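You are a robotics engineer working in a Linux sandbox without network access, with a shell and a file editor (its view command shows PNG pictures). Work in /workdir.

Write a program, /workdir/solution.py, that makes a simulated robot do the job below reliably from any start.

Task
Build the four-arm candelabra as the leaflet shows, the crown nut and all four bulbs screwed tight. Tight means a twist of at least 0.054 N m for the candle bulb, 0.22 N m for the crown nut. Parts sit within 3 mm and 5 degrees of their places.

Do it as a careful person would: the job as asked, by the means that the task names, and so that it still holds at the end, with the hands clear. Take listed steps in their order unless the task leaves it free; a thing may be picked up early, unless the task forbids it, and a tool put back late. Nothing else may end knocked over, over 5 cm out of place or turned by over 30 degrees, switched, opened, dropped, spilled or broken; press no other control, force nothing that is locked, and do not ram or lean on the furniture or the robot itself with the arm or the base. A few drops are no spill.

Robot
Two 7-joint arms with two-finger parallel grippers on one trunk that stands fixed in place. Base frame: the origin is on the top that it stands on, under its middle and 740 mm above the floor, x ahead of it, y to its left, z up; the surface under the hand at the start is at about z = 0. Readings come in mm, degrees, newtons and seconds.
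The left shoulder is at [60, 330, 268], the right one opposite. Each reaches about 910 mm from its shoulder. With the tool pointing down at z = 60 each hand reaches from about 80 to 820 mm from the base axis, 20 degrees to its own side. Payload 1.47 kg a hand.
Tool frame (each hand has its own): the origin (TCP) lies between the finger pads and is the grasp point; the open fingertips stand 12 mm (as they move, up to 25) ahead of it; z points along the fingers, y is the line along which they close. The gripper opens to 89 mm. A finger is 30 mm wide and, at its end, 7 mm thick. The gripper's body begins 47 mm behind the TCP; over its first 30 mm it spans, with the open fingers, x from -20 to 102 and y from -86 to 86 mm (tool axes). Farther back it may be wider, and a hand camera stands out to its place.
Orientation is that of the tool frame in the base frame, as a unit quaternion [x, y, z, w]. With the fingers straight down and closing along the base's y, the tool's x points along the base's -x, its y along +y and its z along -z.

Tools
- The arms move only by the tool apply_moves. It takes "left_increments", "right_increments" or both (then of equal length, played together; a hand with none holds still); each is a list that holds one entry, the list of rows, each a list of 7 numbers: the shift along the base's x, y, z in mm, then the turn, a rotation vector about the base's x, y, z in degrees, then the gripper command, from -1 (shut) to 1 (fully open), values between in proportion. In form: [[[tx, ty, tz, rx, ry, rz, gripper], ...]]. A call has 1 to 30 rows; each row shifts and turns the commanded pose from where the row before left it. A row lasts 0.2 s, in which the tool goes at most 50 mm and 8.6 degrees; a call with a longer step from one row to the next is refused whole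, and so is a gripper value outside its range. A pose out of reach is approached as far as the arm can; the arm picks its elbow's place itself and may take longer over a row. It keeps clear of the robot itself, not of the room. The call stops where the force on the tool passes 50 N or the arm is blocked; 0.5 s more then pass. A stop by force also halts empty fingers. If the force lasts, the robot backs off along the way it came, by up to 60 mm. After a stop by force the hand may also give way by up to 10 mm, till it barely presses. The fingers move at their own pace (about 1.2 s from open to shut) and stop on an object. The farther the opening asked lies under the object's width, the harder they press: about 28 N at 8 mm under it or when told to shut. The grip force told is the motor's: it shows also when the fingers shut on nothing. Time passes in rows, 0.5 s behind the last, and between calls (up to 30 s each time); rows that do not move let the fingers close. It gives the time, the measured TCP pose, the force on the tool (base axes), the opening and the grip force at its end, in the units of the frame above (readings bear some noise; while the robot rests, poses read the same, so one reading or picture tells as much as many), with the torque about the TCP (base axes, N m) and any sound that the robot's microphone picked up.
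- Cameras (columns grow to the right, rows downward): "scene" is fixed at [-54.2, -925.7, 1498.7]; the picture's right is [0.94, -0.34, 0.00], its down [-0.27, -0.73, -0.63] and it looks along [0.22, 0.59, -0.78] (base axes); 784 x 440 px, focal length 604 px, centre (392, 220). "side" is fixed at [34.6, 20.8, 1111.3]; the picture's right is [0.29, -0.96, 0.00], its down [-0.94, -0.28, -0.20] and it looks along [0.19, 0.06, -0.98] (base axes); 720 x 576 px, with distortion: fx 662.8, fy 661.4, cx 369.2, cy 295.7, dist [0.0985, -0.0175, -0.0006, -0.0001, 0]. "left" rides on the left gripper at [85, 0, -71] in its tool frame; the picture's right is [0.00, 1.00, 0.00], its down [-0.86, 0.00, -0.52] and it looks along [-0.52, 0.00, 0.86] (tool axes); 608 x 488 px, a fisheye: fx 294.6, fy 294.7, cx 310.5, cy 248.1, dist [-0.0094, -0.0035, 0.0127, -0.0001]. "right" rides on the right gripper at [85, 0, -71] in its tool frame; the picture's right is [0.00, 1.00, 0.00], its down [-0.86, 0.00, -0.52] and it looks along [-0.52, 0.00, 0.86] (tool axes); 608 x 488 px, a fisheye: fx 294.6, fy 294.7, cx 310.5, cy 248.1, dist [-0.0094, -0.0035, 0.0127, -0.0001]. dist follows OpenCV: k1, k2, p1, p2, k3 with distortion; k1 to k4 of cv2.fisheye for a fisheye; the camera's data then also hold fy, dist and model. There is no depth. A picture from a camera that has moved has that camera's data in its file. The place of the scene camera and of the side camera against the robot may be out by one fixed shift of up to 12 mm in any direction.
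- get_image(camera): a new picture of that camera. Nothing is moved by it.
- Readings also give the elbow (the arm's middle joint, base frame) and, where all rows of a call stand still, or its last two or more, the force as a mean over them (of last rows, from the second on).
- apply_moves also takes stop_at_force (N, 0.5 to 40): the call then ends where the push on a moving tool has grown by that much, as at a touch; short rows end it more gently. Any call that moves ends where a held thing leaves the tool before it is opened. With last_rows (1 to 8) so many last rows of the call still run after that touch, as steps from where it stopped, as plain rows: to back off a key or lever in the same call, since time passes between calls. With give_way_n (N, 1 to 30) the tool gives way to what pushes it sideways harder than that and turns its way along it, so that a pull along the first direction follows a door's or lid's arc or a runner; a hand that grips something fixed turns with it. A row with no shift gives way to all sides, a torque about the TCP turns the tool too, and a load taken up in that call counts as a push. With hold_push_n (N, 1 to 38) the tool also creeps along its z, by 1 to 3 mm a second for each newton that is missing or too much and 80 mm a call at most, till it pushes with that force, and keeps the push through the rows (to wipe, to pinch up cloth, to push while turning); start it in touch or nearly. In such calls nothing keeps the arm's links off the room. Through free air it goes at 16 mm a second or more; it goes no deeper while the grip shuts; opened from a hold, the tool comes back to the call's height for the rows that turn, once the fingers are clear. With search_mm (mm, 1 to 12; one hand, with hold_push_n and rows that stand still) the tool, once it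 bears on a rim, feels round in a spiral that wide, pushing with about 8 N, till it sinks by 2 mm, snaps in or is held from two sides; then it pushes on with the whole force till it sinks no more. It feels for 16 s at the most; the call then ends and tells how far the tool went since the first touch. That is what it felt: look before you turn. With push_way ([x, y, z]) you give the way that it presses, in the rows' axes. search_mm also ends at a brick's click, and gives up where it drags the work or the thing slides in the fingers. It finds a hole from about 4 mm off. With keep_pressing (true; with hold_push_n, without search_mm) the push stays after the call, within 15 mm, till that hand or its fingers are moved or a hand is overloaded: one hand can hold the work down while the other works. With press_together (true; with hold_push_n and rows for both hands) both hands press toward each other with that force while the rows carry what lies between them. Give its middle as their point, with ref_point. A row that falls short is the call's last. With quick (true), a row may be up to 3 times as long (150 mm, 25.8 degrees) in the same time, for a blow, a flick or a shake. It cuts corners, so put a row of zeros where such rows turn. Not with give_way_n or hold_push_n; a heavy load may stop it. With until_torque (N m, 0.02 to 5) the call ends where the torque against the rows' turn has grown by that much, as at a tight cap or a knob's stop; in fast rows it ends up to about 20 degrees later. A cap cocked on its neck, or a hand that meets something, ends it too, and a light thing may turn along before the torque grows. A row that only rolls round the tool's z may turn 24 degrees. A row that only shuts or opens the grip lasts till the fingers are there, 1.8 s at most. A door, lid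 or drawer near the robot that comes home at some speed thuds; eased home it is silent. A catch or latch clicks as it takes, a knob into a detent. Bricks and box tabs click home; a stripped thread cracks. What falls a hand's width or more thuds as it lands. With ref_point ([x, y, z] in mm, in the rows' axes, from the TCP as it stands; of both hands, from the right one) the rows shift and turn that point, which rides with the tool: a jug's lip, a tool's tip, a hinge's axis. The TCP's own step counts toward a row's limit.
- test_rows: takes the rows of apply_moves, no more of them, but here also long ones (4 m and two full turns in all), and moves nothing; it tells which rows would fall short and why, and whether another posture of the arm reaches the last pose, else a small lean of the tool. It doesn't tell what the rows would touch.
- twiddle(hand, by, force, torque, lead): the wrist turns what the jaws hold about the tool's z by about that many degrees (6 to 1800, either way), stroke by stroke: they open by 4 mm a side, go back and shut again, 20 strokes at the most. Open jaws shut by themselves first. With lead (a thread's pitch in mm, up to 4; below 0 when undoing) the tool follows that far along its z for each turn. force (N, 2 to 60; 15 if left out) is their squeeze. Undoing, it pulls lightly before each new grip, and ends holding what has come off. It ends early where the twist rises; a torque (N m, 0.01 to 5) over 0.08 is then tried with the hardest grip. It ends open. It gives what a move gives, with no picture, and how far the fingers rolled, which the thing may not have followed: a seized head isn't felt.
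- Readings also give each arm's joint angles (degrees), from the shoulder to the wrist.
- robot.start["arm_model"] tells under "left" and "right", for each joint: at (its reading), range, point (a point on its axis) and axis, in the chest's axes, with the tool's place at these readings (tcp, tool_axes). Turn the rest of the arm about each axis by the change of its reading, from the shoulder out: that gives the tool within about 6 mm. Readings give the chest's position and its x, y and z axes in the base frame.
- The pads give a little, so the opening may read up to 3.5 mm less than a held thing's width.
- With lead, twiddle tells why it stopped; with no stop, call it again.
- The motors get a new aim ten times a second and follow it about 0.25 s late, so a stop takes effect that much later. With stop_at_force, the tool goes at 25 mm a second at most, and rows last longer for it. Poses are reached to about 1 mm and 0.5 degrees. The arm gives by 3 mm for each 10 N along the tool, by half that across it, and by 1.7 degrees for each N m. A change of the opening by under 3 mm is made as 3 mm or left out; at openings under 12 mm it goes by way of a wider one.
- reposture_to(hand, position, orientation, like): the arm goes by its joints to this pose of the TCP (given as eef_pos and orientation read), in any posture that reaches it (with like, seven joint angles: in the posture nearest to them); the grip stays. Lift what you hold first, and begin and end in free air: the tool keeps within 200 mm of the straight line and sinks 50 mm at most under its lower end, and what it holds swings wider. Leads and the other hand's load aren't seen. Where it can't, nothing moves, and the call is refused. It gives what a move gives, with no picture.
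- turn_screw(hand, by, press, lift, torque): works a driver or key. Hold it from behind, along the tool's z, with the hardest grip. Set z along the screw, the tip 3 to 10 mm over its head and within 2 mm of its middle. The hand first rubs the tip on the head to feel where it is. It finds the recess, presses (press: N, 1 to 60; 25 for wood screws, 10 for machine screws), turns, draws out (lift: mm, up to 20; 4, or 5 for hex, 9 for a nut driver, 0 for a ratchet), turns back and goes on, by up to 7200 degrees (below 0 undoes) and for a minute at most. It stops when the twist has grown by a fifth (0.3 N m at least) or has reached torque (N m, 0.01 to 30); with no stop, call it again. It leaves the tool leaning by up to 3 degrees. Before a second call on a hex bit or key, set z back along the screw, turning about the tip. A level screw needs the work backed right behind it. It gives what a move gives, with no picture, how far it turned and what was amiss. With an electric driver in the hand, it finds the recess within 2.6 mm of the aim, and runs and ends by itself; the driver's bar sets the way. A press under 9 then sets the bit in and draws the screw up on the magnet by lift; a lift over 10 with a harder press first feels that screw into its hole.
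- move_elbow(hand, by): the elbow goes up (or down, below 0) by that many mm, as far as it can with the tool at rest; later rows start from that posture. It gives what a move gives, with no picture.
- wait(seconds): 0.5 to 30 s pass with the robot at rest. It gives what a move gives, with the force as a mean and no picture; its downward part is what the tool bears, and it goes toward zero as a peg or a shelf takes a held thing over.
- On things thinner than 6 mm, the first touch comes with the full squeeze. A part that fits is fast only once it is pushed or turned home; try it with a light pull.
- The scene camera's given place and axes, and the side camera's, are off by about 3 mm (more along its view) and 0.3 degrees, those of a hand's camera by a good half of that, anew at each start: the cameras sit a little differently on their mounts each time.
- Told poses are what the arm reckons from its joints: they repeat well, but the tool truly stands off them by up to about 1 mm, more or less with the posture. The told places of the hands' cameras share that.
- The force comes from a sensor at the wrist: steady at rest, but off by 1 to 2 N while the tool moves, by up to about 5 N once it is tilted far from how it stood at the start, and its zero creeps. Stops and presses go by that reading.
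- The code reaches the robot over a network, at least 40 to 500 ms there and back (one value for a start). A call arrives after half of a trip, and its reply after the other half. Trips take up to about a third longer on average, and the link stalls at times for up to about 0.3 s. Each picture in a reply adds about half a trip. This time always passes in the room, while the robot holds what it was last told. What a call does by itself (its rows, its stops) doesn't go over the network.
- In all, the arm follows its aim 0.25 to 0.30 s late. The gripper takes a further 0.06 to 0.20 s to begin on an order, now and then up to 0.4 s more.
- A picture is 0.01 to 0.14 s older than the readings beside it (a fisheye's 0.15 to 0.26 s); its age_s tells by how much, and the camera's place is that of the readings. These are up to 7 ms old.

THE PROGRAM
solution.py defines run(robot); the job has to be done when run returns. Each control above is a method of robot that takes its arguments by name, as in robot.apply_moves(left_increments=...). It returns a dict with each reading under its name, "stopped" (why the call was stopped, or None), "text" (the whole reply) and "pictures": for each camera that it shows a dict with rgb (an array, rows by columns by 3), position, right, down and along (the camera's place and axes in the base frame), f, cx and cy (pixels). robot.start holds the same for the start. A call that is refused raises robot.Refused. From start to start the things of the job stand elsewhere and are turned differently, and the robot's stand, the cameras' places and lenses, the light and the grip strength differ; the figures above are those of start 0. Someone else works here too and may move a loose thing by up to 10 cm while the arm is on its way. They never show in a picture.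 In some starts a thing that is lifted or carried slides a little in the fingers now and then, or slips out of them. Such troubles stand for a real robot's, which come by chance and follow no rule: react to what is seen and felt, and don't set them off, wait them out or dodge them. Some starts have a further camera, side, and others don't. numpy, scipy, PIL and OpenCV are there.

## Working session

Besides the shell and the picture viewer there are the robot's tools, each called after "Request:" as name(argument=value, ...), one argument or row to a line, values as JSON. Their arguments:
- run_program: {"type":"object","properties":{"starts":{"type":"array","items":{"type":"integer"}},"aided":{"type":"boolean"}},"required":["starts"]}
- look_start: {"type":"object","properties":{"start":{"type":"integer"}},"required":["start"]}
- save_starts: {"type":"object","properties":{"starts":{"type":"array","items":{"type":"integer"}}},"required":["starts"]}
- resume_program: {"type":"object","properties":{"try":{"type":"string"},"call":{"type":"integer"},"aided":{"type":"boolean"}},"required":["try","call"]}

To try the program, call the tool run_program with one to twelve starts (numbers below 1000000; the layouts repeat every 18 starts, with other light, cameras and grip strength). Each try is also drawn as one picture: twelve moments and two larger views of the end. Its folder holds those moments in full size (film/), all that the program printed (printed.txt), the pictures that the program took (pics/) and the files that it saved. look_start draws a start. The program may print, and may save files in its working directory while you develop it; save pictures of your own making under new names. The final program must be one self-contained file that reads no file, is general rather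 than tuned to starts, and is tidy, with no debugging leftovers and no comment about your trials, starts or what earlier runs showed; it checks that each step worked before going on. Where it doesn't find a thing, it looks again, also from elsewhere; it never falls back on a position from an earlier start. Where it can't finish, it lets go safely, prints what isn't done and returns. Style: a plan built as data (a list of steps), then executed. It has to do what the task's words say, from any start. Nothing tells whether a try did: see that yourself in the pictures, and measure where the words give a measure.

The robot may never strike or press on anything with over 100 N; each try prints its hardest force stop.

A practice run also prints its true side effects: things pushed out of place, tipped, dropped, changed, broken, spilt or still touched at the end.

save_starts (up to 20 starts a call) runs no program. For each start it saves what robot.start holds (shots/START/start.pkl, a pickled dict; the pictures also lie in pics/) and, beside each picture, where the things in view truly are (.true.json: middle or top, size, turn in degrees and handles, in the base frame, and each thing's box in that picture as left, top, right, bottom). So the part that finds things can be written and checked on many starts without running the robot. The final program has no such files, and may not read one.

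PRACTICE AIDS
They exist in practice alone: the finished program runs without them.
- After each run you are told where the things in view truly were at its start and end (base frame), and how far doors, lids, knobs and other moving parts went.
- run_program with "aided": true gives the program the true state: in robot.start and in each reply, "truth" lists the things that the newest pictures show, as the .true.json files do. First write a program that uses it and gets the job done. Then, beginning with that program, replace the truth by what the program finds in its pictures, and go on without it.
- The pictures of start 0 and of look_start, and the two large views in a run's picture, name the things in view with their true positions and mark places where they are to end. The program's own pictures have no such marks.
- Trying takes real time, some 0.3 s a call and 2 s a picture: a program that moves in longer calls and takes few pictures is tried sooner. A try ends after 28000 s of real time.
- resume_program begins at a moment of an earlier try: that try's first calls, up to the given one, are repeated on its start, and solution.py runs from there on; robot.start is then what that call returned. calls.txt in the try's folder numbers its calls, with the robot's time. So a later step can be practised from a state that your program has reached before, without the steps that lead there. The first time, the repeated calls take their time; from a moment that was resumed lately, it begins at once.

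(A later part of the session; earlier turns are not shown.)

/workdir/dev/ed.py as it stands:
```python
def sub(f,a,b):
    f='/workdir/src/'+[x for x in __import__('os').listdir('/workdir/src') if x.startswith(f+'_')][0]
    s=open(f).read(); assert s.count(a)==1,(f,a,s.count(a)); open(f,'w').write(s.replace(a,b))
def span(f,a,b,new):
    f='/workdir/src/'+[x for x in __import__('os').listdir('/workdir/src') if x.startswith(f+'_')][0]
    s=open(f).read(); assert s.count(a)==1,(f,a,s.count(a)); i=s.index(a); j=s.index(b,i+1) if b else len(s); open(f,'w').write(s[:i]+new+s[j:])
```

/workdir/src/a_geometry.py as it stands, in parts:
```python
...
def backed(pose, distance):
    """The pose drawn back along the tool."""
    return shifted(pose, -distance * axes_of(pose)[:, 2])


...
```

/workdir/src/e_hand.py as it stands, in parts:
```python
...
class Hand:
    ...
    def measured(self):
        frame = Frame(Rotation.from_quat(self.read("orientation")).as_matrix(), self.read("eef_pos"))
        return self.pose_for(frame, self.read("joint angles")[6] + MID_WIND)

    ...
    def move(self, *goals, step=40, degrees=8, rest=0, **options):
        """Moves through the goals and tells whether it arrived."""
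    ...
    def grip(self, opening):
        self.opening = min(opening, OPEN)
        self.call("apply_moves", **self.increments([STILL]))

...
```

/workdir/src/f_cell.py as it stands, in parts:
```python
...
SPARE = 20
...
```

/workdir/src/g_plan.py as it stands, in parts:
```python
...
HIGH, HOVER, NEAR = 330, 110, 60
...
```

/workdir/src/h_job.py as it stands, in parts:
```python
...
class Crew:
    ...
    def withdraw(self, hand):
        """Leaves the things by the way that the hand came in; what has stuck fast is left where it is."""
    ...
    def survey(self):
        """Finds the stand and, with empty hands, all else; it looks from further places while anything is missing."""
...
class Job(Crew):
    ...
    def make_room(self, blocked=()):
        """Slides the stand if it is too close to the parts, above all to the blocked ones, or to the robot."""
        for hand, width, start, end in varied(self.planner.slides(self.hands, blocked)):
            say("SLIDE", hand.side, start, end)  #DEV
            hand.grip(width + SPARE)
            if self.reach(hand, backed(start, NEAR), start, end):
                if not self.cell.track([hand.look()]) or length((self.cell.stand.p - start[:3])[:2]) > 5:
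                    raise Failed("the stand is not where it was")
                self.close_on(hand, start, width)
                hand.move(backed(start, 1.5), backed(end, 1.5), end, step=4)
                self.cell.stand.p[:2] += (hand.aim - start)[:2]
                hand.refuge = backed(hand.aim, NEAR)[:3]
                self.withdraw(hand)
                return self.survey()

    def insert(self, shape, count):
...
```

```bash
cd /workdir; cat src/g_plan.py
```

```text
# ---------------------------------------------------------------- choosing grasps, places and ways

HIGH, HOVER, NEAR = 330, 110, 60
LEANS, STEEPEST = (0, 15, 25, 35, 45, 55, 70, 90, -15, -25, -35, -45, -55, -70, -90), 58
LOW_LEANS = (-15, -25), (15, 55)
LAID = {ARM: [(86, 0, 0), (-86, 0, 0)], NUT: [(0, 0, 0)], CUP: [(0, 0, 0)], BULB: [(0, 74, 0), (0, -74, 0)],
        SLEEVE: [(0, 0, 0), (0, 90, 0), (0, -90, 0)]}
DETOUR = 60


def holds(thing):
    """The proper ways to hold a part where it is: a cost, the part as held, and the tool's frame for it."""
    ground = thing.skin[:, 2].min() + 1.5
    for (rank, grip), frame in itertools.product(enumerate(HANDLING[thing.shape].grips), likenesses(thing)):
        tip = fingertip(grip.width)
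        corners = grid([-16, 16], np.array([-0.5, 0.5]) * (grip.width + SPARE + 15), [tip]).reshape(-1, 3)
        for yaw, lean in itertools.product(grip.yaws, LEANS):
            R = axes_of(pose_of([0, 0, 0], yaw, (0, lean)))
            if tilt(-frame.R @ R[:, 2]) < STEEPEST:
                hold = Frame(R, grip.point - R @ [-11 * frame.R[2] @ R[:, 0], 0, tip - 10])
                hold.p[2] += max(0, grip.floor - hold(corners)[:, 2].min())
                tool = frame @ hold
                tool.p[2] += max(0, ground - tool(corners)[:, 2].min())
                yield 20 * rank, Held(thing.shape, tool.inverse() @ frame, grip), tool


def bites(points):
    """Where pads that end at the origin would clamp the points, given in the tool's axes: a cost, middle and width."""
    margins = np.minimum(15 - abs(points[:, 0]), -points[:, 2])
    order = np.flatnonzero(margins > -2.5)
    order = order[np.argsort(points[order, 1])]
    for piece in np.split(order, 1 + np.flatnonzero(np.diff(points[order, 1]) > 25)):
        firm = points[piece[margins[piece] > 2.5]]
        if len(firm) > 8 and firm[:, 2].min() > -42:
            low, high = points[piece[[0, -1]], 1]
            wedge = max(firm[0, 1] - low, high - firm[-1, 1])
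            a, b = firm[firm[:, 1] < firm[0, 1] + 1.5].mean(0), firm[firm[:, 1] > firm[-1, 1] - 1.5].mean(0)
            if wedge < 2.2 and 6 < high - low < 70 and (skew := length((a - b)[::2]) / (high - low)) < 0.4:
                yield 3 * wedge + 10 * skew, (a + b) / 2, high - low


def pinches(thing):
    """Like holds, but anywhere on the part and with little play; these only serve to lay it aside."""
    shape, frame = thing.shape, likenesses(thing)[0]
    points = frame(shape.edges[:, 0])
    for yaw, lean in itertools.product(frame.yaw + np.arange(0, 360, 15), (0, 25, 45, 55, -25, -45)):
        R, along = axes_of(pose_of([0, 0, 0], yaw, (0, lean))), points @ way(yaw)
        needed = [pose_near(Frame(turn(rest) @ frame.R.T @ R, UP), 0)[4:] for rest in LAID[shape]]
        unrest = min(length(lean - np.clip(lean, *LOW_LEANS)) for lean in needed)
        heights = np.arange(points[:, 2].min() + 1.5 + 16 * abs(R[2, 0]), points[:, 2].max() - 4, 6)
        for distance, height in itertools.product(spaced(along.min() - 12, along.max() + 12, 6), heights):
            tips = Frame(R, distance * way(yaw) + height * UP)
            for cost, middle, width in bites(tips.inverse()(points)):
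                tool = tips @ standing([0, middle[1], -fingertip(width)])
                grip = Grip(frame.inverse()(tips(middle)), width, push=0, spare=10)
                cost += (width + length(grip.point - shape.skin.mean(0))) / 8 + unrest / 4
                yield cost, Held(shape, tool.inverse() @ frame, grip), tool


def lift_for(frame):
    return 28 if frame.p[2] > 4 else 8


def outlook(pose, entry):
    """From where the camera sees the seat past the part that is to be set there with this pose."""
    return shifted(pose, (entry + 52) * UP + (60 + min(0, pose[5])) * way(pose[3]))


def risen(pose):
    return [pose, shifted(pose, max(0, 280 - pose[2]) * UP)]


def varied(options, count=30):
    """The first so many of the rated options whose poses, their last entries, are not close to an earlier one's."""
    poses = []
    for _, option in options:
        if all(length(option[-1] - pose) > 20 for pose in poses):
            poses.append(option[-1])
            yield option
        if len(poses) == count:
            return


class Planner:
    """Rates poses by the strain on the arm and by the room round the gripper."""

    def __init__(self, cell):
        self.cell, self.misses = cell, []

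    def risk(self, obstacles, body, poses, enough=18, least=5):
        room = self.cell.clearance(obstacles, body, [poses[0], *between(poses, 18, 12)], enough)
        return (enough - room) / 4 if room > least else np.inf

    def effort(self, hand, *poses):
        """The strain in these poses, and a cost for leaning and for going again where a try has failed."""
        lean = length(poses[0][4:])
        again = sum(other is hand and length(poses[0] - pose) < 50 for other, pose in self.misses)
        return max(map(hand.strain, poses)) + lean / 10 + 5 * again if lean < STEEPEST else np.inf

    def route(self, hand, other, goal):
        """The poses to go through to above the goal, at the lowest clear height; none if there is no clear way."""
        obstacles, body = self.cell.obstacles(more=frame_of(other.aim)(other.body)), hand.body
        lowest = max(hand.aim[2], goal[2], 260 if hand.held and hand.held.doubted else 0)
        options = [((z - lowest) / 60, list(hand.way_over(hand.aim, goal, z)))
                   for z in np.arange(lowest, max(lowest, HIGH) + 20, 20)]

        def surcharge(over):
            return self.risk(obstacles, body, over, 30, 10) + self.risk(obstacles, body, [over[-1], goal], 12)

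        return next((over for _, over in cheapest_first(options, surcharge)), None)

    def placements(self, hand, held):
        """The ways to set a held part on a free seat, best first: the place, the part's turn and the pose."""
        handling, obstacles = HANDLING[held.shape], self.cell.obstacles()
        fingers = gripper_skin(held.grip.width + SPARE)
        places, options = self.cell.free_places(held.shape) if held.grip.push else [], []
        for place, yaw in itertools.product(places, spins(held.shape)):
            pose = hand.pose_for(self.cell.seat(held.shape, place) @ standing([0, 0, 0], yaw) @ held.frame.inverse())
            cost = self.effort(hand, pose, outlook(pose, handling.entry), backed(pose, NEAR))
            options.append((cost + bool(handling.pitch) * hand.unwound(pose) / 60, (place, yaw, pose)))

        def surcharge(option):
            low, high = shifted(option[2], 7 * UP), shifted(option[2], (handling.entry + 22) * UP)
            return max(self.risk(obstacles, fingers, [backed(low, NEAR), low, high], least=3),
                       self.risk(obstacles, np.vstack([fingers, held.skin]),
                                 [high, *risen(outlook(option[2], handling.entry))]))

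        return cheapest_first(options, surcharge)

    def placing(self, hand, held, known):
        """The cost of the best placement, or that of a detour; known keeps the answers."""
        key = hand, *np.round(turn_of(held.frame.R) / 5), *np.round(held.frame.p / 3)
        if key not in known:
            known[key] = next(self.placements(hand, held), [DETOUR])[0]
        return known[key]

    def grasps(self, hands, things, ways):
        """The ways to take one of the things, best first: hand, thing, hold and pose.

        Things near the stand go first, as it grows over them, and holds that reach no seat come last, as a detour.
        """
        obstacles, known, options = functools.cache(self.cell.obstacles), {}, []
        for thing in things:
            haste = min(length((thing.middle - self.cell.stand.p)[:2]), 260) / 10
            for (cost, held, tool), hand in itertools.product(ways(thing), hands):
                pose = hand.pose_for(tool)
                cost += self.effort(hand, pose, backed(pose, HOVER)) + hand.stretch(pose) / 1000 + 0.5 * hand.parked
                options.append((cost + haste, (hand, thing, held, pose)))

        def surcharge(option):
            hand, thing, held, pose = option
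            fingers = gripper_skin(round(held.grip.width + held.grip.spare))
            low, lifted = shifted(pose, 7 * (ways is holds) * UP), shifted(pose, lift_for(thing.frame) * UP)
            risk = self.risk(obstacles(thing), fingers, [low, backed(low, HOVER)], least=3)
            if risk == np.inf or obstacles(thing).query(hand.wrist(pose))[0] < 60:
                return np.inf
            risk = max(risk, self.risk(obstacles(thing), np.vstack([fingers, held.skin]),
                                       [backed(lifted, 15), *risen(backed(lifted, HOVER))], 12, 3))
            return risk + self.placing(hand, held, known) if ways is holds else risk

        return cheapest_first(options, surcharge)

    def regrasps(self, hands, thing):
        """The hands that can screw a part in from straight above, best first, with the pose to begin in."""
        obstacles, (_, held, tool) = self.cell.obstacles(), next(holds(thing))
        poses = [hand.posed(tool.p, MID_WIND + 135 * hand.sign) for hand in hands]
        options = [(self.effort(hand, pose, backed(pose, NEAR)), (hand, pose)) for hand, pose in zip(hands, poses)]
        return cheapest_first(options, lambda option: self.risk(
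            obstacles, gripper_skin(held.grip.width + SPARE),
            [shifted(option[1], 7 * UP), option[1] + [0, 0, 7, 360, 0, 0]]))

    def crowding(self, hands, spot, blocked):
        """A cost for building on a spot: for parts overhung or blocked there, and for seats hard to screw on."""
        cell = copy.copy(self.cell)
        cell.stand = standing(spot, cell.stand.yaw)
        bulbs = [Thing(BULB, cell.seat(BULB, place)) for place in cell.free_places(BULB)]
        return (sum(max(0, (230 if part in blocked else 122) - length((part.middle - spot)[:2])) for part in cell.loose)
                + sum(next(Planner(cell).regrasps(hands, bulb), [30])[0] for bulb in bulbs))

    def slides(self, hands, blocked):
        """The ways to slide the stand by its nut or hub to a clearly better spot: hand, width gripped and two poses."""
        cell, here, options = self.cell, self.cell.stand.p, []
        height, width = (128, 28) if (NUT, 0) in cell.fitted else (HUB_TOP - 5, 68)
        crowding, skin = self.crowding(hands, here, blocked), np.vstack([thing.skin for thing in cell.candelabra()])
        others = cKDTree(np.vstack([ROBOT] + [thing.skin for thing in [*cell.furniture.values(), *cell.loose]]))
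        parts = cKDTree(np.vstack([ROBOT] + [cell.part(*key).skin for key in cell.fitted if key[0] is not NUT]))
        for distance, angle in itertools.product((25, 45, 70) if crowding > 14 else (), range(0, 360, 30)):
            shift = distance * way(angle)
            if min(others.query(skin + part * shift, distance_upper_bound=8)[0].min() for part in (0.4, 0.7, 1)) > 7:
                if (cost := self.crowding(hands, here + shift, blocked) + distance / 20) < crowding - 6:
                    for hand, wind in itertools.product(hands, range(60, 301, 30)):
                        start = hand.posed(here + height * UP, wind)
                        end = shifted(start, shift)
                        options.append((cost + self.effort(hand, start, end), (hand, width, start, end)))

        def surcharge(option):
            fingers, (start, end) = gripper_skin(width + SPARE), option[2:]
            return self.risk(others, fingers, [start, end]) + self.risk(parts, fingers, [backed(start, NEAR), start])

        return cheapest_first(options, surcharge)

    def asides(self, hand, other):
        """The poses that set the held part down on free ground, best first.

        It is to end as near to rest as the hand can lean, and so that it can be taken from there straight to a seat.
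        """
        held, obstacles, (spots, allowed) = hand.held, self.cell.obstacles(), self.cell.ground(40)
        spots = spots[allowed & self.cell.on_table(spots, 120) & (spots[..., 0] > 140)]
        spots = spots[length(spots - self.cell.stand.p) > 190]
        spots, known, options = spots[obstacles.query(spots + 10 * UP)[0] > 65], {}, []
        for rotation in LAID[held.shape]:
            rest = Thing(held.shape, Frame(turn(rotation), [0, 0, 0]))
            rest.frame.p -= [*rest.middle[:2], rest.skin[:, 2].min()]
            takes = [(taker, tool) for (_, hold, tool), taker in itertools.product(holds(rest), (hand, other))
                     if tool(WRIST)[:, 2].min() > 5 and self.placing(taker, hold, known) < DETOUR][:32]
            for spot, yaw in itertools.product(spots, range(0, 360, 45)):
                ideal = hand.pose_for(standing(spot, yaw) @ rest.frame @ held.frame.inverse())
                pose = np.r_[ideal[:4], np.clip(ideal[4:], *LOW_LEANS)]
                cost = self.effort(hand, pose, backed(pose, HOVER)) + length(pose[4:] - ideal[4:]) / 2
                if cost < np.inf:
                    pose = shifted(pose, spot - frame_of(pose)(held.middle))
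                    pose[2] -= frame_of(pose)(hand.body)[:, 2].min()
                    options.append((cost, (standing(spot, yaw), takes, pose)))

        def surcharge(option):
            place, takes, pose = option
            poses = [(taker, taker.pose_for(place @ tool)) for taker, tool in takes]
            retaking = min([DETOUR] + [self.effort(taker, again, backed(again, HOVER)) for taker, again in poses
                                       if self.cell.clearance(obstacles, WRIST, [backed(again, HOVER)], 10) > 9])
            return retaking + self.risk(obstacles, hand.body, [pose, *risen(backed(pose, HOVER))], 40, 10)

        return cheapest_first(options, surcharge)
```

```bash
cd /workdir; cat src/f_cell.py; cat dev/hook_slide.py; cat mkfinal.sh mk.sh
```

```text
# ---------------------------------------------------------------- the table and what is on it

# A grip: the point of the part that the pads bear on, the part's width there, the least height of the fingers
# on it, the tool's yaws against it, the push (N) that seats a part held so, and the fingers' play going in.
SPARE = 20
Grip = namedtuple("Grip", "point width floor yaws push spare", defaults=(0, (0,), 4, SPARE))
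# entry, enough and thread are a part's heights over its seat: at the rim, once it is in, and where its thread takes.
Handling = namedtuple("Handling", "count grips seat entry enough thread pitch twist", defaults=(0, 0, 0))
HANDLING = {
    ARM: Handling(4, [Grip((8.7, 0, 11.3), 14, 1.3, push=7), Grip((HOLDER_AT, 0, 48), 18, 23, (90, 270))],
                  (SOCKET_AT, 0, HUB_TOP), 21, 5),
    NUT: Handling(1, [Grip((0, 0, 16.5), 28, 6.5)], (0, 0, 97), 13, 10.8, 9.3, 1.25, 0.32),
    CUP: Handling(4, [Grip((0, 0, 9), 48, 3)], (SOCKET_AT + HOLDER_AT, 0, 104), 42, 20),
    SLEEVE: Handling(4, [Grip((0, 0, 28), 25, 13)], (SOCKET_AT + HOLDER_AT, 0, 108), 38, 25),
    BULB: Handling(4, [Grip((0, 0, 44), 35, 20)], (SOCKET_AT + HOLDER_AT, 0, 130), 16, 13.8, 7.3, 2.8, 0.07)}


RESTS = {ARM: Frame(turn([0, 2, 0]), 36 * UP), NUT: ORIGIN, CUP: ORIGIN, SLEEVE: ORIGIN, BULB: standing(8 * UP)}
ROBOT = np.vstack([[x, y, z] + radius * way(np.arange(0, 360, 8)) for x, y, radius, low, high in [
    (60, 330, 62, 0, 330), (60, -330, 62, 0, 330), (0, 0, 52, 0, 76), (0, 0, 80, 76, 112), (-20, 0, 35, 112, 500)]
    for z in range(low, high, 8)])
SURE, LIKELY = 0.48, 0.35


def spins(shape):
    """The turns about its own axis that leave a part looking the same."""
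    return [0] if shape is ARM else range(0, 360, 15)


def likenesses(thing):
    """The frames that fit a part equally well; for a round part that is not upright, those whose y is level."""
    level = bearing(thing.frame.R[2])
    yaws = spins(thing.shape) if thing.shape is ARM or abs(thing.frame.axis[2]) > 0.98 else (level, level + 180)
    ends = [ORIGIN, SLEEVE.upended] if thing.shape is SLEEVE else [ORIGIN]
    return [thing.frame @ standing([0, 0, 0], yaw) @ end for yaw in yaws for end in ends]


class Cell:
    """What is known of the table and the things on it.

    fitted tells how high each part stands over its seat; doubts are places where a part was not as it had seemed.
    """

    def __init__(self, start):
        self.furniture, self.loose, self.stand, self.fitted, self.doubts, self.pegs = {}, [], None, {}, [], []
        spots = grid(np.arange(-500, 1200, 6.0), np.arange(-1000, 1200, 6.0), [0])[:, :, 0]
        views = [View(start["pictures"][camera]) for camera in ("scene", "left", "right")]
        top = ndimage.binary_opening(share(views, spots, TABLE, 0) > 0, np.ones((5, 5)))
        patches = ndimage.label(top)[0]
        points = spots[patches == 1 + np.argmax(np.bincount(patches[top] - 1))]
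        self.table = standing([0, 0, 0], min(np.arange(-75, 75, 0.5), key=lambda yaw: np.ptp(points @ way(yaw))))
        points = self.table.inverse()(np.vstack([points, ROBOT[ROBOT[:, 2] == 0]]))
        self.near, self.far = points[:, 0].min(), points[:, 0].max()
        self.ends = points[:, 1].min(), points[:, 1].max()

    def on_table(self, points, margin=0):
        x, y, _ = np.moveaxis(self.table.inverse()(points), -1, 0)
        return np.min([x - self.near, self.far - x, y - self.ends[0], self.ends[1] - y], 0) > margin

    def seat(self, shape, place):
        return self.stand @ standing(spin(90 * place) @ HANDLING[shape].seat, 90 * place)

    def part(self, shape, place):
        return Thing(shape, standing(self.fitted[shape, place] * UP) @ self.seat(shape, place))

    def candelabra(self):
        return [Thing(STAND, self.stand)] + [self.part(*key) for key in self.fitted] if self.stand else []

    def things(self):
        return [*self.furniture.values(), *self.candelabra(), *self.loose]

    def free_places(self, shape):
        return [place for place in range(HANDLING[shape].count) if (shape, place) not in self.fitted]

    def missing(self, shape):
        return len(self.free_places(shape)) - sum(thing.shape is shape for thing in self.loose)

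    def spots(self, step):
        """A grid of points at the table's height, and which of them are on it."""
        spots = grid(np.arange(-200, 1000.0, step), np.arange(-900, 900.0, step), [0])[:, :, 0]
        return spots, self.on_table(spots)

    def ground(self, step):
        """Like spots, but without those at the robot's feet or behind the leaflet's front."""
        spots, allowed = self.spots(step)
        allowed &= cKDTree(ROBOT).query(spots, distance_upper_bound=9)[0] > 8
        if LEAFLET in self.furniture:
            x, y, _ = np.moveaxis(self.furniture[LEAFLET].frame.inverse()(spots), -1, 0)
            allowed &= (x < -12) | (abs(y) > 230)
        return spots, allowed

    def find_furniture(self, views):
        taken = []
        for shape, step in ((LEAFLET, 10), (ARM_RACK, 7), (BULB_RACK, 7)):
            spots, allowed = self.spots(step)
            for thing in taken:
                allowed &= length((spots - thing.middle)[..., :2]) > 130
            for frame in guesses(views, shape, ORIGIN, spots, allowed, 1):
                self.furniture[shape] = Thing(shape, frame)
                taken.append(self.furniture[shape])

    def face_rack(self):
        """Turns the arm rack, whose outline is alike either way round, so that its rail is on the pegs' side."""
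        self.pegs = self.pegs or [thing.frame.p for thing in self.loose if thing.shape is ARM]
        rack = self.furniture.get(ARM_RACK)
        if rack and sum(rack.frame.inverse()(peg)[0] for peg in self.pegs) < 0:
            rack.frame = rack.frame @ standing([0, 0, 0], 180)

    def find_stand(self, views):
        """Finds the stand; once it has parts on it, they tell its turn."""
        if self.fitted and self.track(views):
            return True
        for frame in guesses(views, STAND, ORIGIN, *self.spots(5), 3):
            motion, found = fit(views, [Thing(STAND, frame)], frame, [5, 5, 0, 0, 0, 0], (8, 5, 3, 2))
            if found > 0.35:
                self.stand = standing(motion(frame.p), self.stand.yaw if self.stand else 0)
                if self.fitted:
                    points = self.stand.inverse()(np.vstack([self.part(*key).skin for key in self.fitted]))
                    colours = np.concatenate([shape.colours for shape, _ in self.fitted])
                    self.stand = max((standing(self.stand.p, yaw) for yaw in range(0, 360, 2)),
                                     key=lambda stand: share(views, stand(points[::5]), colours[::5]).mean())
                return not self.fitted or self.track(views)
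        return False

    def measure(self, views, thing, enough=SURE):
        """Fits a loose thing to the views and gives the share of its contour that was found."""
        tilting = 0 if abs(thing.frame.axis[2]) > 0.999 and thing.shape not in (ARM, BULB) else 1.5
        pivot = standing(thing.frame.p if thing.frame.axis[2] > 0.99 else thing.middle)
        motion, found = fit(views, [thing], pivot, [4, 4, 0, tilting, tilting, 4], (7, 4, 2, 2))
        if found > enough:
            thing.frame = motion @ thing.frame
        return found

    def search(self, views, shape):
        """Adds the missing parts of a kind that stand upright on the table or in a rack to the loose ones."""
        spots, allowed = self.ground(4)
        allowed &= length(spots - self.stand.p) > 80
        things = [Thing(shape, frame) for frame in guesses(views, shape, RESTS[shape], spots, allowed, 9)]
        for found, thing in sorted([(self.measure(views, t), t) for t in things], key=lambda entry: -entry[0]):
            others = self.doubts + [other.middle for other in self.loose]
            if found > SURE and self.missing(shape) and all(length(thing.middle - point) > 22 for point in others):
                self.admit(views, thing, found)

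    def admit(self, views, thing, found):
        """Enters a loose part, unless it fits the views far better lying in another way."""
        if not self.locate(views, thing.shape, [thing.frame], found + 0.12):
            self.loose.append(thing)

    def confirm(self, views, shape, place, height):
        """Enters a part as fitted if the views show it about that high over the seat, and tells whether they do."""
        self.fitted[shape, place] = height
        thing = self.part(shape, place)
        motion, found = fit(views, [thing], thing.frame, [2, 2, 2, 0, 0, 0])
        coloured = share(views, motion(thing.skin), shape.colours, 0.8).mean()
        say("   STAYED", shape.name, found, coloured, thing.frame.inverse()(motion(thing.frame.p)))  #DEV
        higher = (motion(thing.frame.p) - thing.frame.p)[2]
        if HANDLING[shape].pitch:
            self.fitted[shape, place] += higher
        if found < SURE or coloured < 0.35 or higher > 4 + HANDLING[shape].thread:
            del self.fitted[shape, place]
        return (shape, place) in self.fitted

    def traces(self, views, shape):
        """The places where most of the views show a kind's colour, the largest first."""
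        spots, allowed = self.ground(7)
        allowed &= (spots[..., 0] > 60) & (cKDTree(ROBOT).query(spots, distance_upper_bound=70)[0] > 63)
        voxels = spots[:, :, None] + np.arange(6, 200, 7)[:, None] * UP
        low = (voxels[..., 2] < 50) & self.on_table(voxels, 5 + 1.5 * voxels[..., 2])
        perched = np.any([length(spots - self.stand.p) < 150]
                         + [length((spots - thing.middle)[..., :2]) < 35 for thing in self.loose], 0)
        there = allowed[..., None] & (low | perched[..., None])
        there[there] = share(views, voxels[there], shape.colour, 0) > 0.6
        patches = ndimage.label(ndimage.binary_dilation(there))[0][there]
        sizes = np.bincount(patches)
        say("   TRACES", shape.name, np.sort(sizes)[::-1][:8])  #DEV
        return [voxels[there][patches == k].mean(0) for k in np.argsort(-sizes)[:5] if sizes[k] > 7]

    def locate(self, views, shape, starts, least=0):
        """Enters the part that fits best from one of these frames, if it is new and fits well; tells whether it did."""
        def fitted(frame):
            middle = standing(frame(shape.middle))
            nearest = sorted(views, key=lambda view: length(view.camera.p - middle.p))[:8]
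            motion, found = fit(nearest, [Thing(shape, frame)], middle, [5, 5, 5, 12, 12, 12], (5, 3, 2, 2, 2))
            return found, Thing(shape, motion @ frame)

        _, thing = max(map(fitted, starts), key=lambda entry: entry[0])
        found, thing = max(fitted(thing.frame), fitted(thing.frame @ shape.upended), key=lambda entry: entry[0])
        lowest = thing.skin[:, 2].min()
        found > least and say("   LOCATE", shape.name, found, thing.middle, tilt(thing.frame.axis), lowest)  #DEV
        known = any(length(thing.middle - other.middle) < 12 for other in self.things() if other.shape is shape)
        if known or lowest < -5 or found < max(least, 0.55 if shape is ARM else 0.64):
            return False
        for place, frame in itertools.product(self.free_places(shape), likenesses(thing)):
            off = self.seat(shape, place).inverse() @ frame
            if length(off.p[:2]) < 4 and abs(off.p[2]) < HANDLING[shape].thread + 3 and length(turn_of(off.R)) < 10:
                self.fitted[shape, place] = max(0, off.p[2]) * bool(HANDLING[shape].pitch)
                return True
        if lowest < 5:
            level = shape is not ARM and abs(thing.frame.axis[2]) > 0.99
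            R = turn(-swing(thing.frame.axis * np.sign(thing.frame.axis[2])) * level) @ thing.frame.R
            thing.frame = Frame(R, thing.middle - R @ shape.middle)
            thing.frame.p[2] -= thing.skin[:, 2].min()
        self.loose.append(thing)
        return True

    def find_strays(self, views, shape):
        """Seeks missing parts that have fallen, onto a seat or anywhere else; gives the places that stay unclear."""
        for place in self.free_places(shape):
            if self.missing(shape):
                self.confirm(views, shape, place, HANDLING[shape].thread / 2)
        bare = [view.without(self.things()) for view in views]
        points = self.traces(bare, shape)
        for point in points:
            if self.missing(shape):
                self.locate(views, shape, attitudes(bare, shape, point, 8))
        return points if self.missing(shape) else []

    def doubt(self, thing):
        self.loose.remove(thing)
        self.doubts.append(thing.middle)

    def track(self, views):
        """Follows the candelabra and tells whether it is still there; a slight turn is mostly its arms' play."""
        motion, found = fit(views, self.candelabra(), self.stand, [3, 3, 0, 0, 0, 1], (8, 5, 3, 2))
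        say("   TRACK", found, (self.stand.inverse() @ motion @ self.stand).p, motion.yaw)  #DEV
        if found > 0.4:
            turned = motion.yaw * (0.3 if abs(motion.yaw) < 1.5 else 1)
            self.stand = standing(motion(self.stand.p), self.stand.yaw + turned)
        return found > 0.4

    def sight(self, views, shape, place):
        """The frame of a seat as the views show the candelabra close round it."""
        seat, things = self.seat(shape, place), self.candelabra()
        rim = standing(seat.p + HANDLING[shape].entry * UP)
        motion, found = fit(views, things, rim, [2, 2, 0, 0, 0, 0], (6, 3, 2), 58)
        say("   SIGHT", found, motion(rim.p) - rim.p)  #DEV
        if found < 0.3:
            raise Failed(f"the place for the {shape.name} was not seen")
        return motion @ seat

    def obstacles(self, without=None, more=ROBOT[:0]):
        points = np.vstack([ROBOT, more] + [thing.skin for thing in self.things() if thing is not without])
        return cKDTree(points, balanced_tree=False, compact_nodes=False)

    def clearance(self, obstacles, body, poses, enough=25):
        """The least room between the body and anything else in these poses, up to what is enough.

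        A wall is taken to stand behind the table, with fittings that jut out higher up.
        """
        for pose in poses:
            frame = frame_of(pose)
            wrist = self.table.inverse()(frame(-WRIST_BACK * UP))
            points = frame(body)
            enough = min(enough, frame(WRIST)[:, 2].min(), self.far + 20 - (points @ self.table.R[:, 0]).max(),
                         self.far - 30 - wrist[0] - 0.8 * max(0, wrist[2] - 480))
            if enough < 2:
                break
            enough = min(enough, obstacles.query(points, distance_upper_bound=enough)[0].min())
        return enough
_run=run; _carry=carry_out; ON=[False]
def carry_out(job,step):
    if ON[0] and step.title in ('set in arm 3','set on drip cup 3','set in bulb 3'):
        c=job.cell; near=min([t for t in c.loose if t.shape is step.arguments[0]],key=lambda t:length((t.middle-c.stand.p)[:2]))
        ghost=Thing(SLEEVE,standing(c.stand.p+150*unit((near.middle-c.stand.p)*[1,1,0])+[0,0,-60])); c.loose.append(ghost)
        print('FORCED SLIDE',step.title,c.stand.p)
        try: job.make_room([ghost])
        except Failed as e: print('slide failed',e); job.recover(False); job.survey()
        ghost in c.loose and c.loose.remove(ghost)
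        print('  now',c.stand.p,c.stand.yaw)
    return _carry(job,step)
def run(robot):
    ON[0]=int(abs(robot.start['right_eef_pos'][0])*10)%3==0
    _run(robot)
#!/bin/bash
cd /workdir
cat src/?_*.py | grep -v "#DEV" > solution.py
python3 -m py_compile solution.py && rm -rf __pycache__
python3 - <<'P'
import ast,re,collections
s=open('/workdir/solution.py').read(); t=ast.parse(s)
for i,l in enumerate(s.split('\n'),1):
    if len(l)>120: print('long',i,len(l),l.strip()[:60])
words=collections.Counter(re.findall(r'\w+',s))
print('once:',[n.name for n in ast.walk(t) if isinstance(n,(ast.FunctionDef,ast.ClassDef)) and words[n.name]<2 and n.name[0]!='_'],
      [n.id for n in ast.walk(t) if isinstance(n,ast.Name) and isinstance(n.ctx,ast.Store) and words[n.id]<2])
for f in ast.walk(t):
    if isinstance(f,ast.FunctionDef):
        st={n.id for n in ast.walk(f) if isinstance(n,ast.Name) and isinstance(n.ctx,ast.Store)}|{a.arg for a in f.args.args}
        ld={n.id for n in ast.walk(f) if isinstance(n,ast.Name) and isinstance(n.ctx,ast.Load)}
        if st-ld-{'_','self'}: print('unused in',f.name,st-ld-{'_','self'})
print('dev words:',re.findall(r'\b(?:say|trace|keep)\(|\.tag\b|\.score\b|open\(',s), len(s.split('\n')),'lines')
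P
#!/bin/bash
# usage: mk.sh upto extra   -> dev solution.py
cd /workdir
( for f in src/?_*.py; do b=$(basename $f); [[ "${b:0:1}" > "$1" ]] || cat $f; done; cat src/dev_hooks.py; [ -n "$2" ] && cat $2 ) > solution.py
python3 -m py_compile solution.py && rm -rf __pycache__
```

```bash
cd /workdir; cp -r src dev/src_bak_041; cd dev; python3 - <<'E'
from ed import *
sub('h',"""                self.cell.stand.p[:2] += (hand.aim - start)[:2]
                hand.refuge = backed(hand.aim, NEAR)[:3]
                self.withdraw(hand)
                return self.survey()
""","""                self.cell.stand.p[:2] += (hand.measured() - start)[:2]
                hand.grip(width + SPARE)
                hand.move(backed(hand.aim, NEAR), step=15)
                hand.refuge = None
                return self.survey()
""")
E
cd /workdir; ./mk.sh z; cat src/dev_hooks.py; python3 -c "
for s in [18000,18005,18008,18010,18011,18012,18015,18017,18002,18004,18013,18016]: print(s,s%18)"; df -h /workdir | tail -1; du -sh runs
```

```text
import pickle, time
LOG = open('log.txt', 'w')
np.set_printoptions(suppress=True, precision=1, linewidth=200)
CALLS = [0]; SHOTS = []
def say(*a):
    print(*[round(float(x), 2) if isinstance(x, (float, np.floating)) else x for x in a], file=LOG, flush=True)
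def trace(hand, control, arguments):
    r = hand.reply
    extra = {k: v for k, v in r.items() if not k.startswith(('left_', 'right_', 'chest', 'stops so')) and k not in ('text', 'time', 'pictures', 'truth') and v is not None and 'joints allow' not in k and not k.startswith('stopped in')}
    opts = {k: v for k, v in arguments.items() if 'increments' not in k and k != 'hand'}
    say('   .', r['time'], hand.side[0], control[:5], hand.measured(), 'F', hand.read('wrist_force'), 'Mz', float(hand.read('moment')[2]), 'w', float(hand.read('width')), 'j', hand.read('joint angles').round().astype(int), opts or '', str(extra)[:170] if extra else '')
def keep(hand, view, picture):
    view.tag = len(SHOTS)
    SHOTS.append(dict(side=hand.side, picture={k: v for k, v in picture.items() if k != 'rgb'}, R=view.tool.R, p=view.tool.p.copy(), opening=hand.width, held=hand.held and (hand.held.shape.name, hand.held.frame.R.copy(), hand.held.frame.p.copy()), mount=hand.mount.copy(), time=hand.reply['time']))
    pickle.dump(SHOTS, open('shots.pkl', 'wb'))
    say('   # pic', view.tag)
18000 0
18005 5
18008 8
18010 10
18011 11
18012 12
18015 15
18017 17
18002 2
18004 4
18013 13
18016 16
/dev/vda        252G  9.6G   72G  12% /
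8.0G	runs
```

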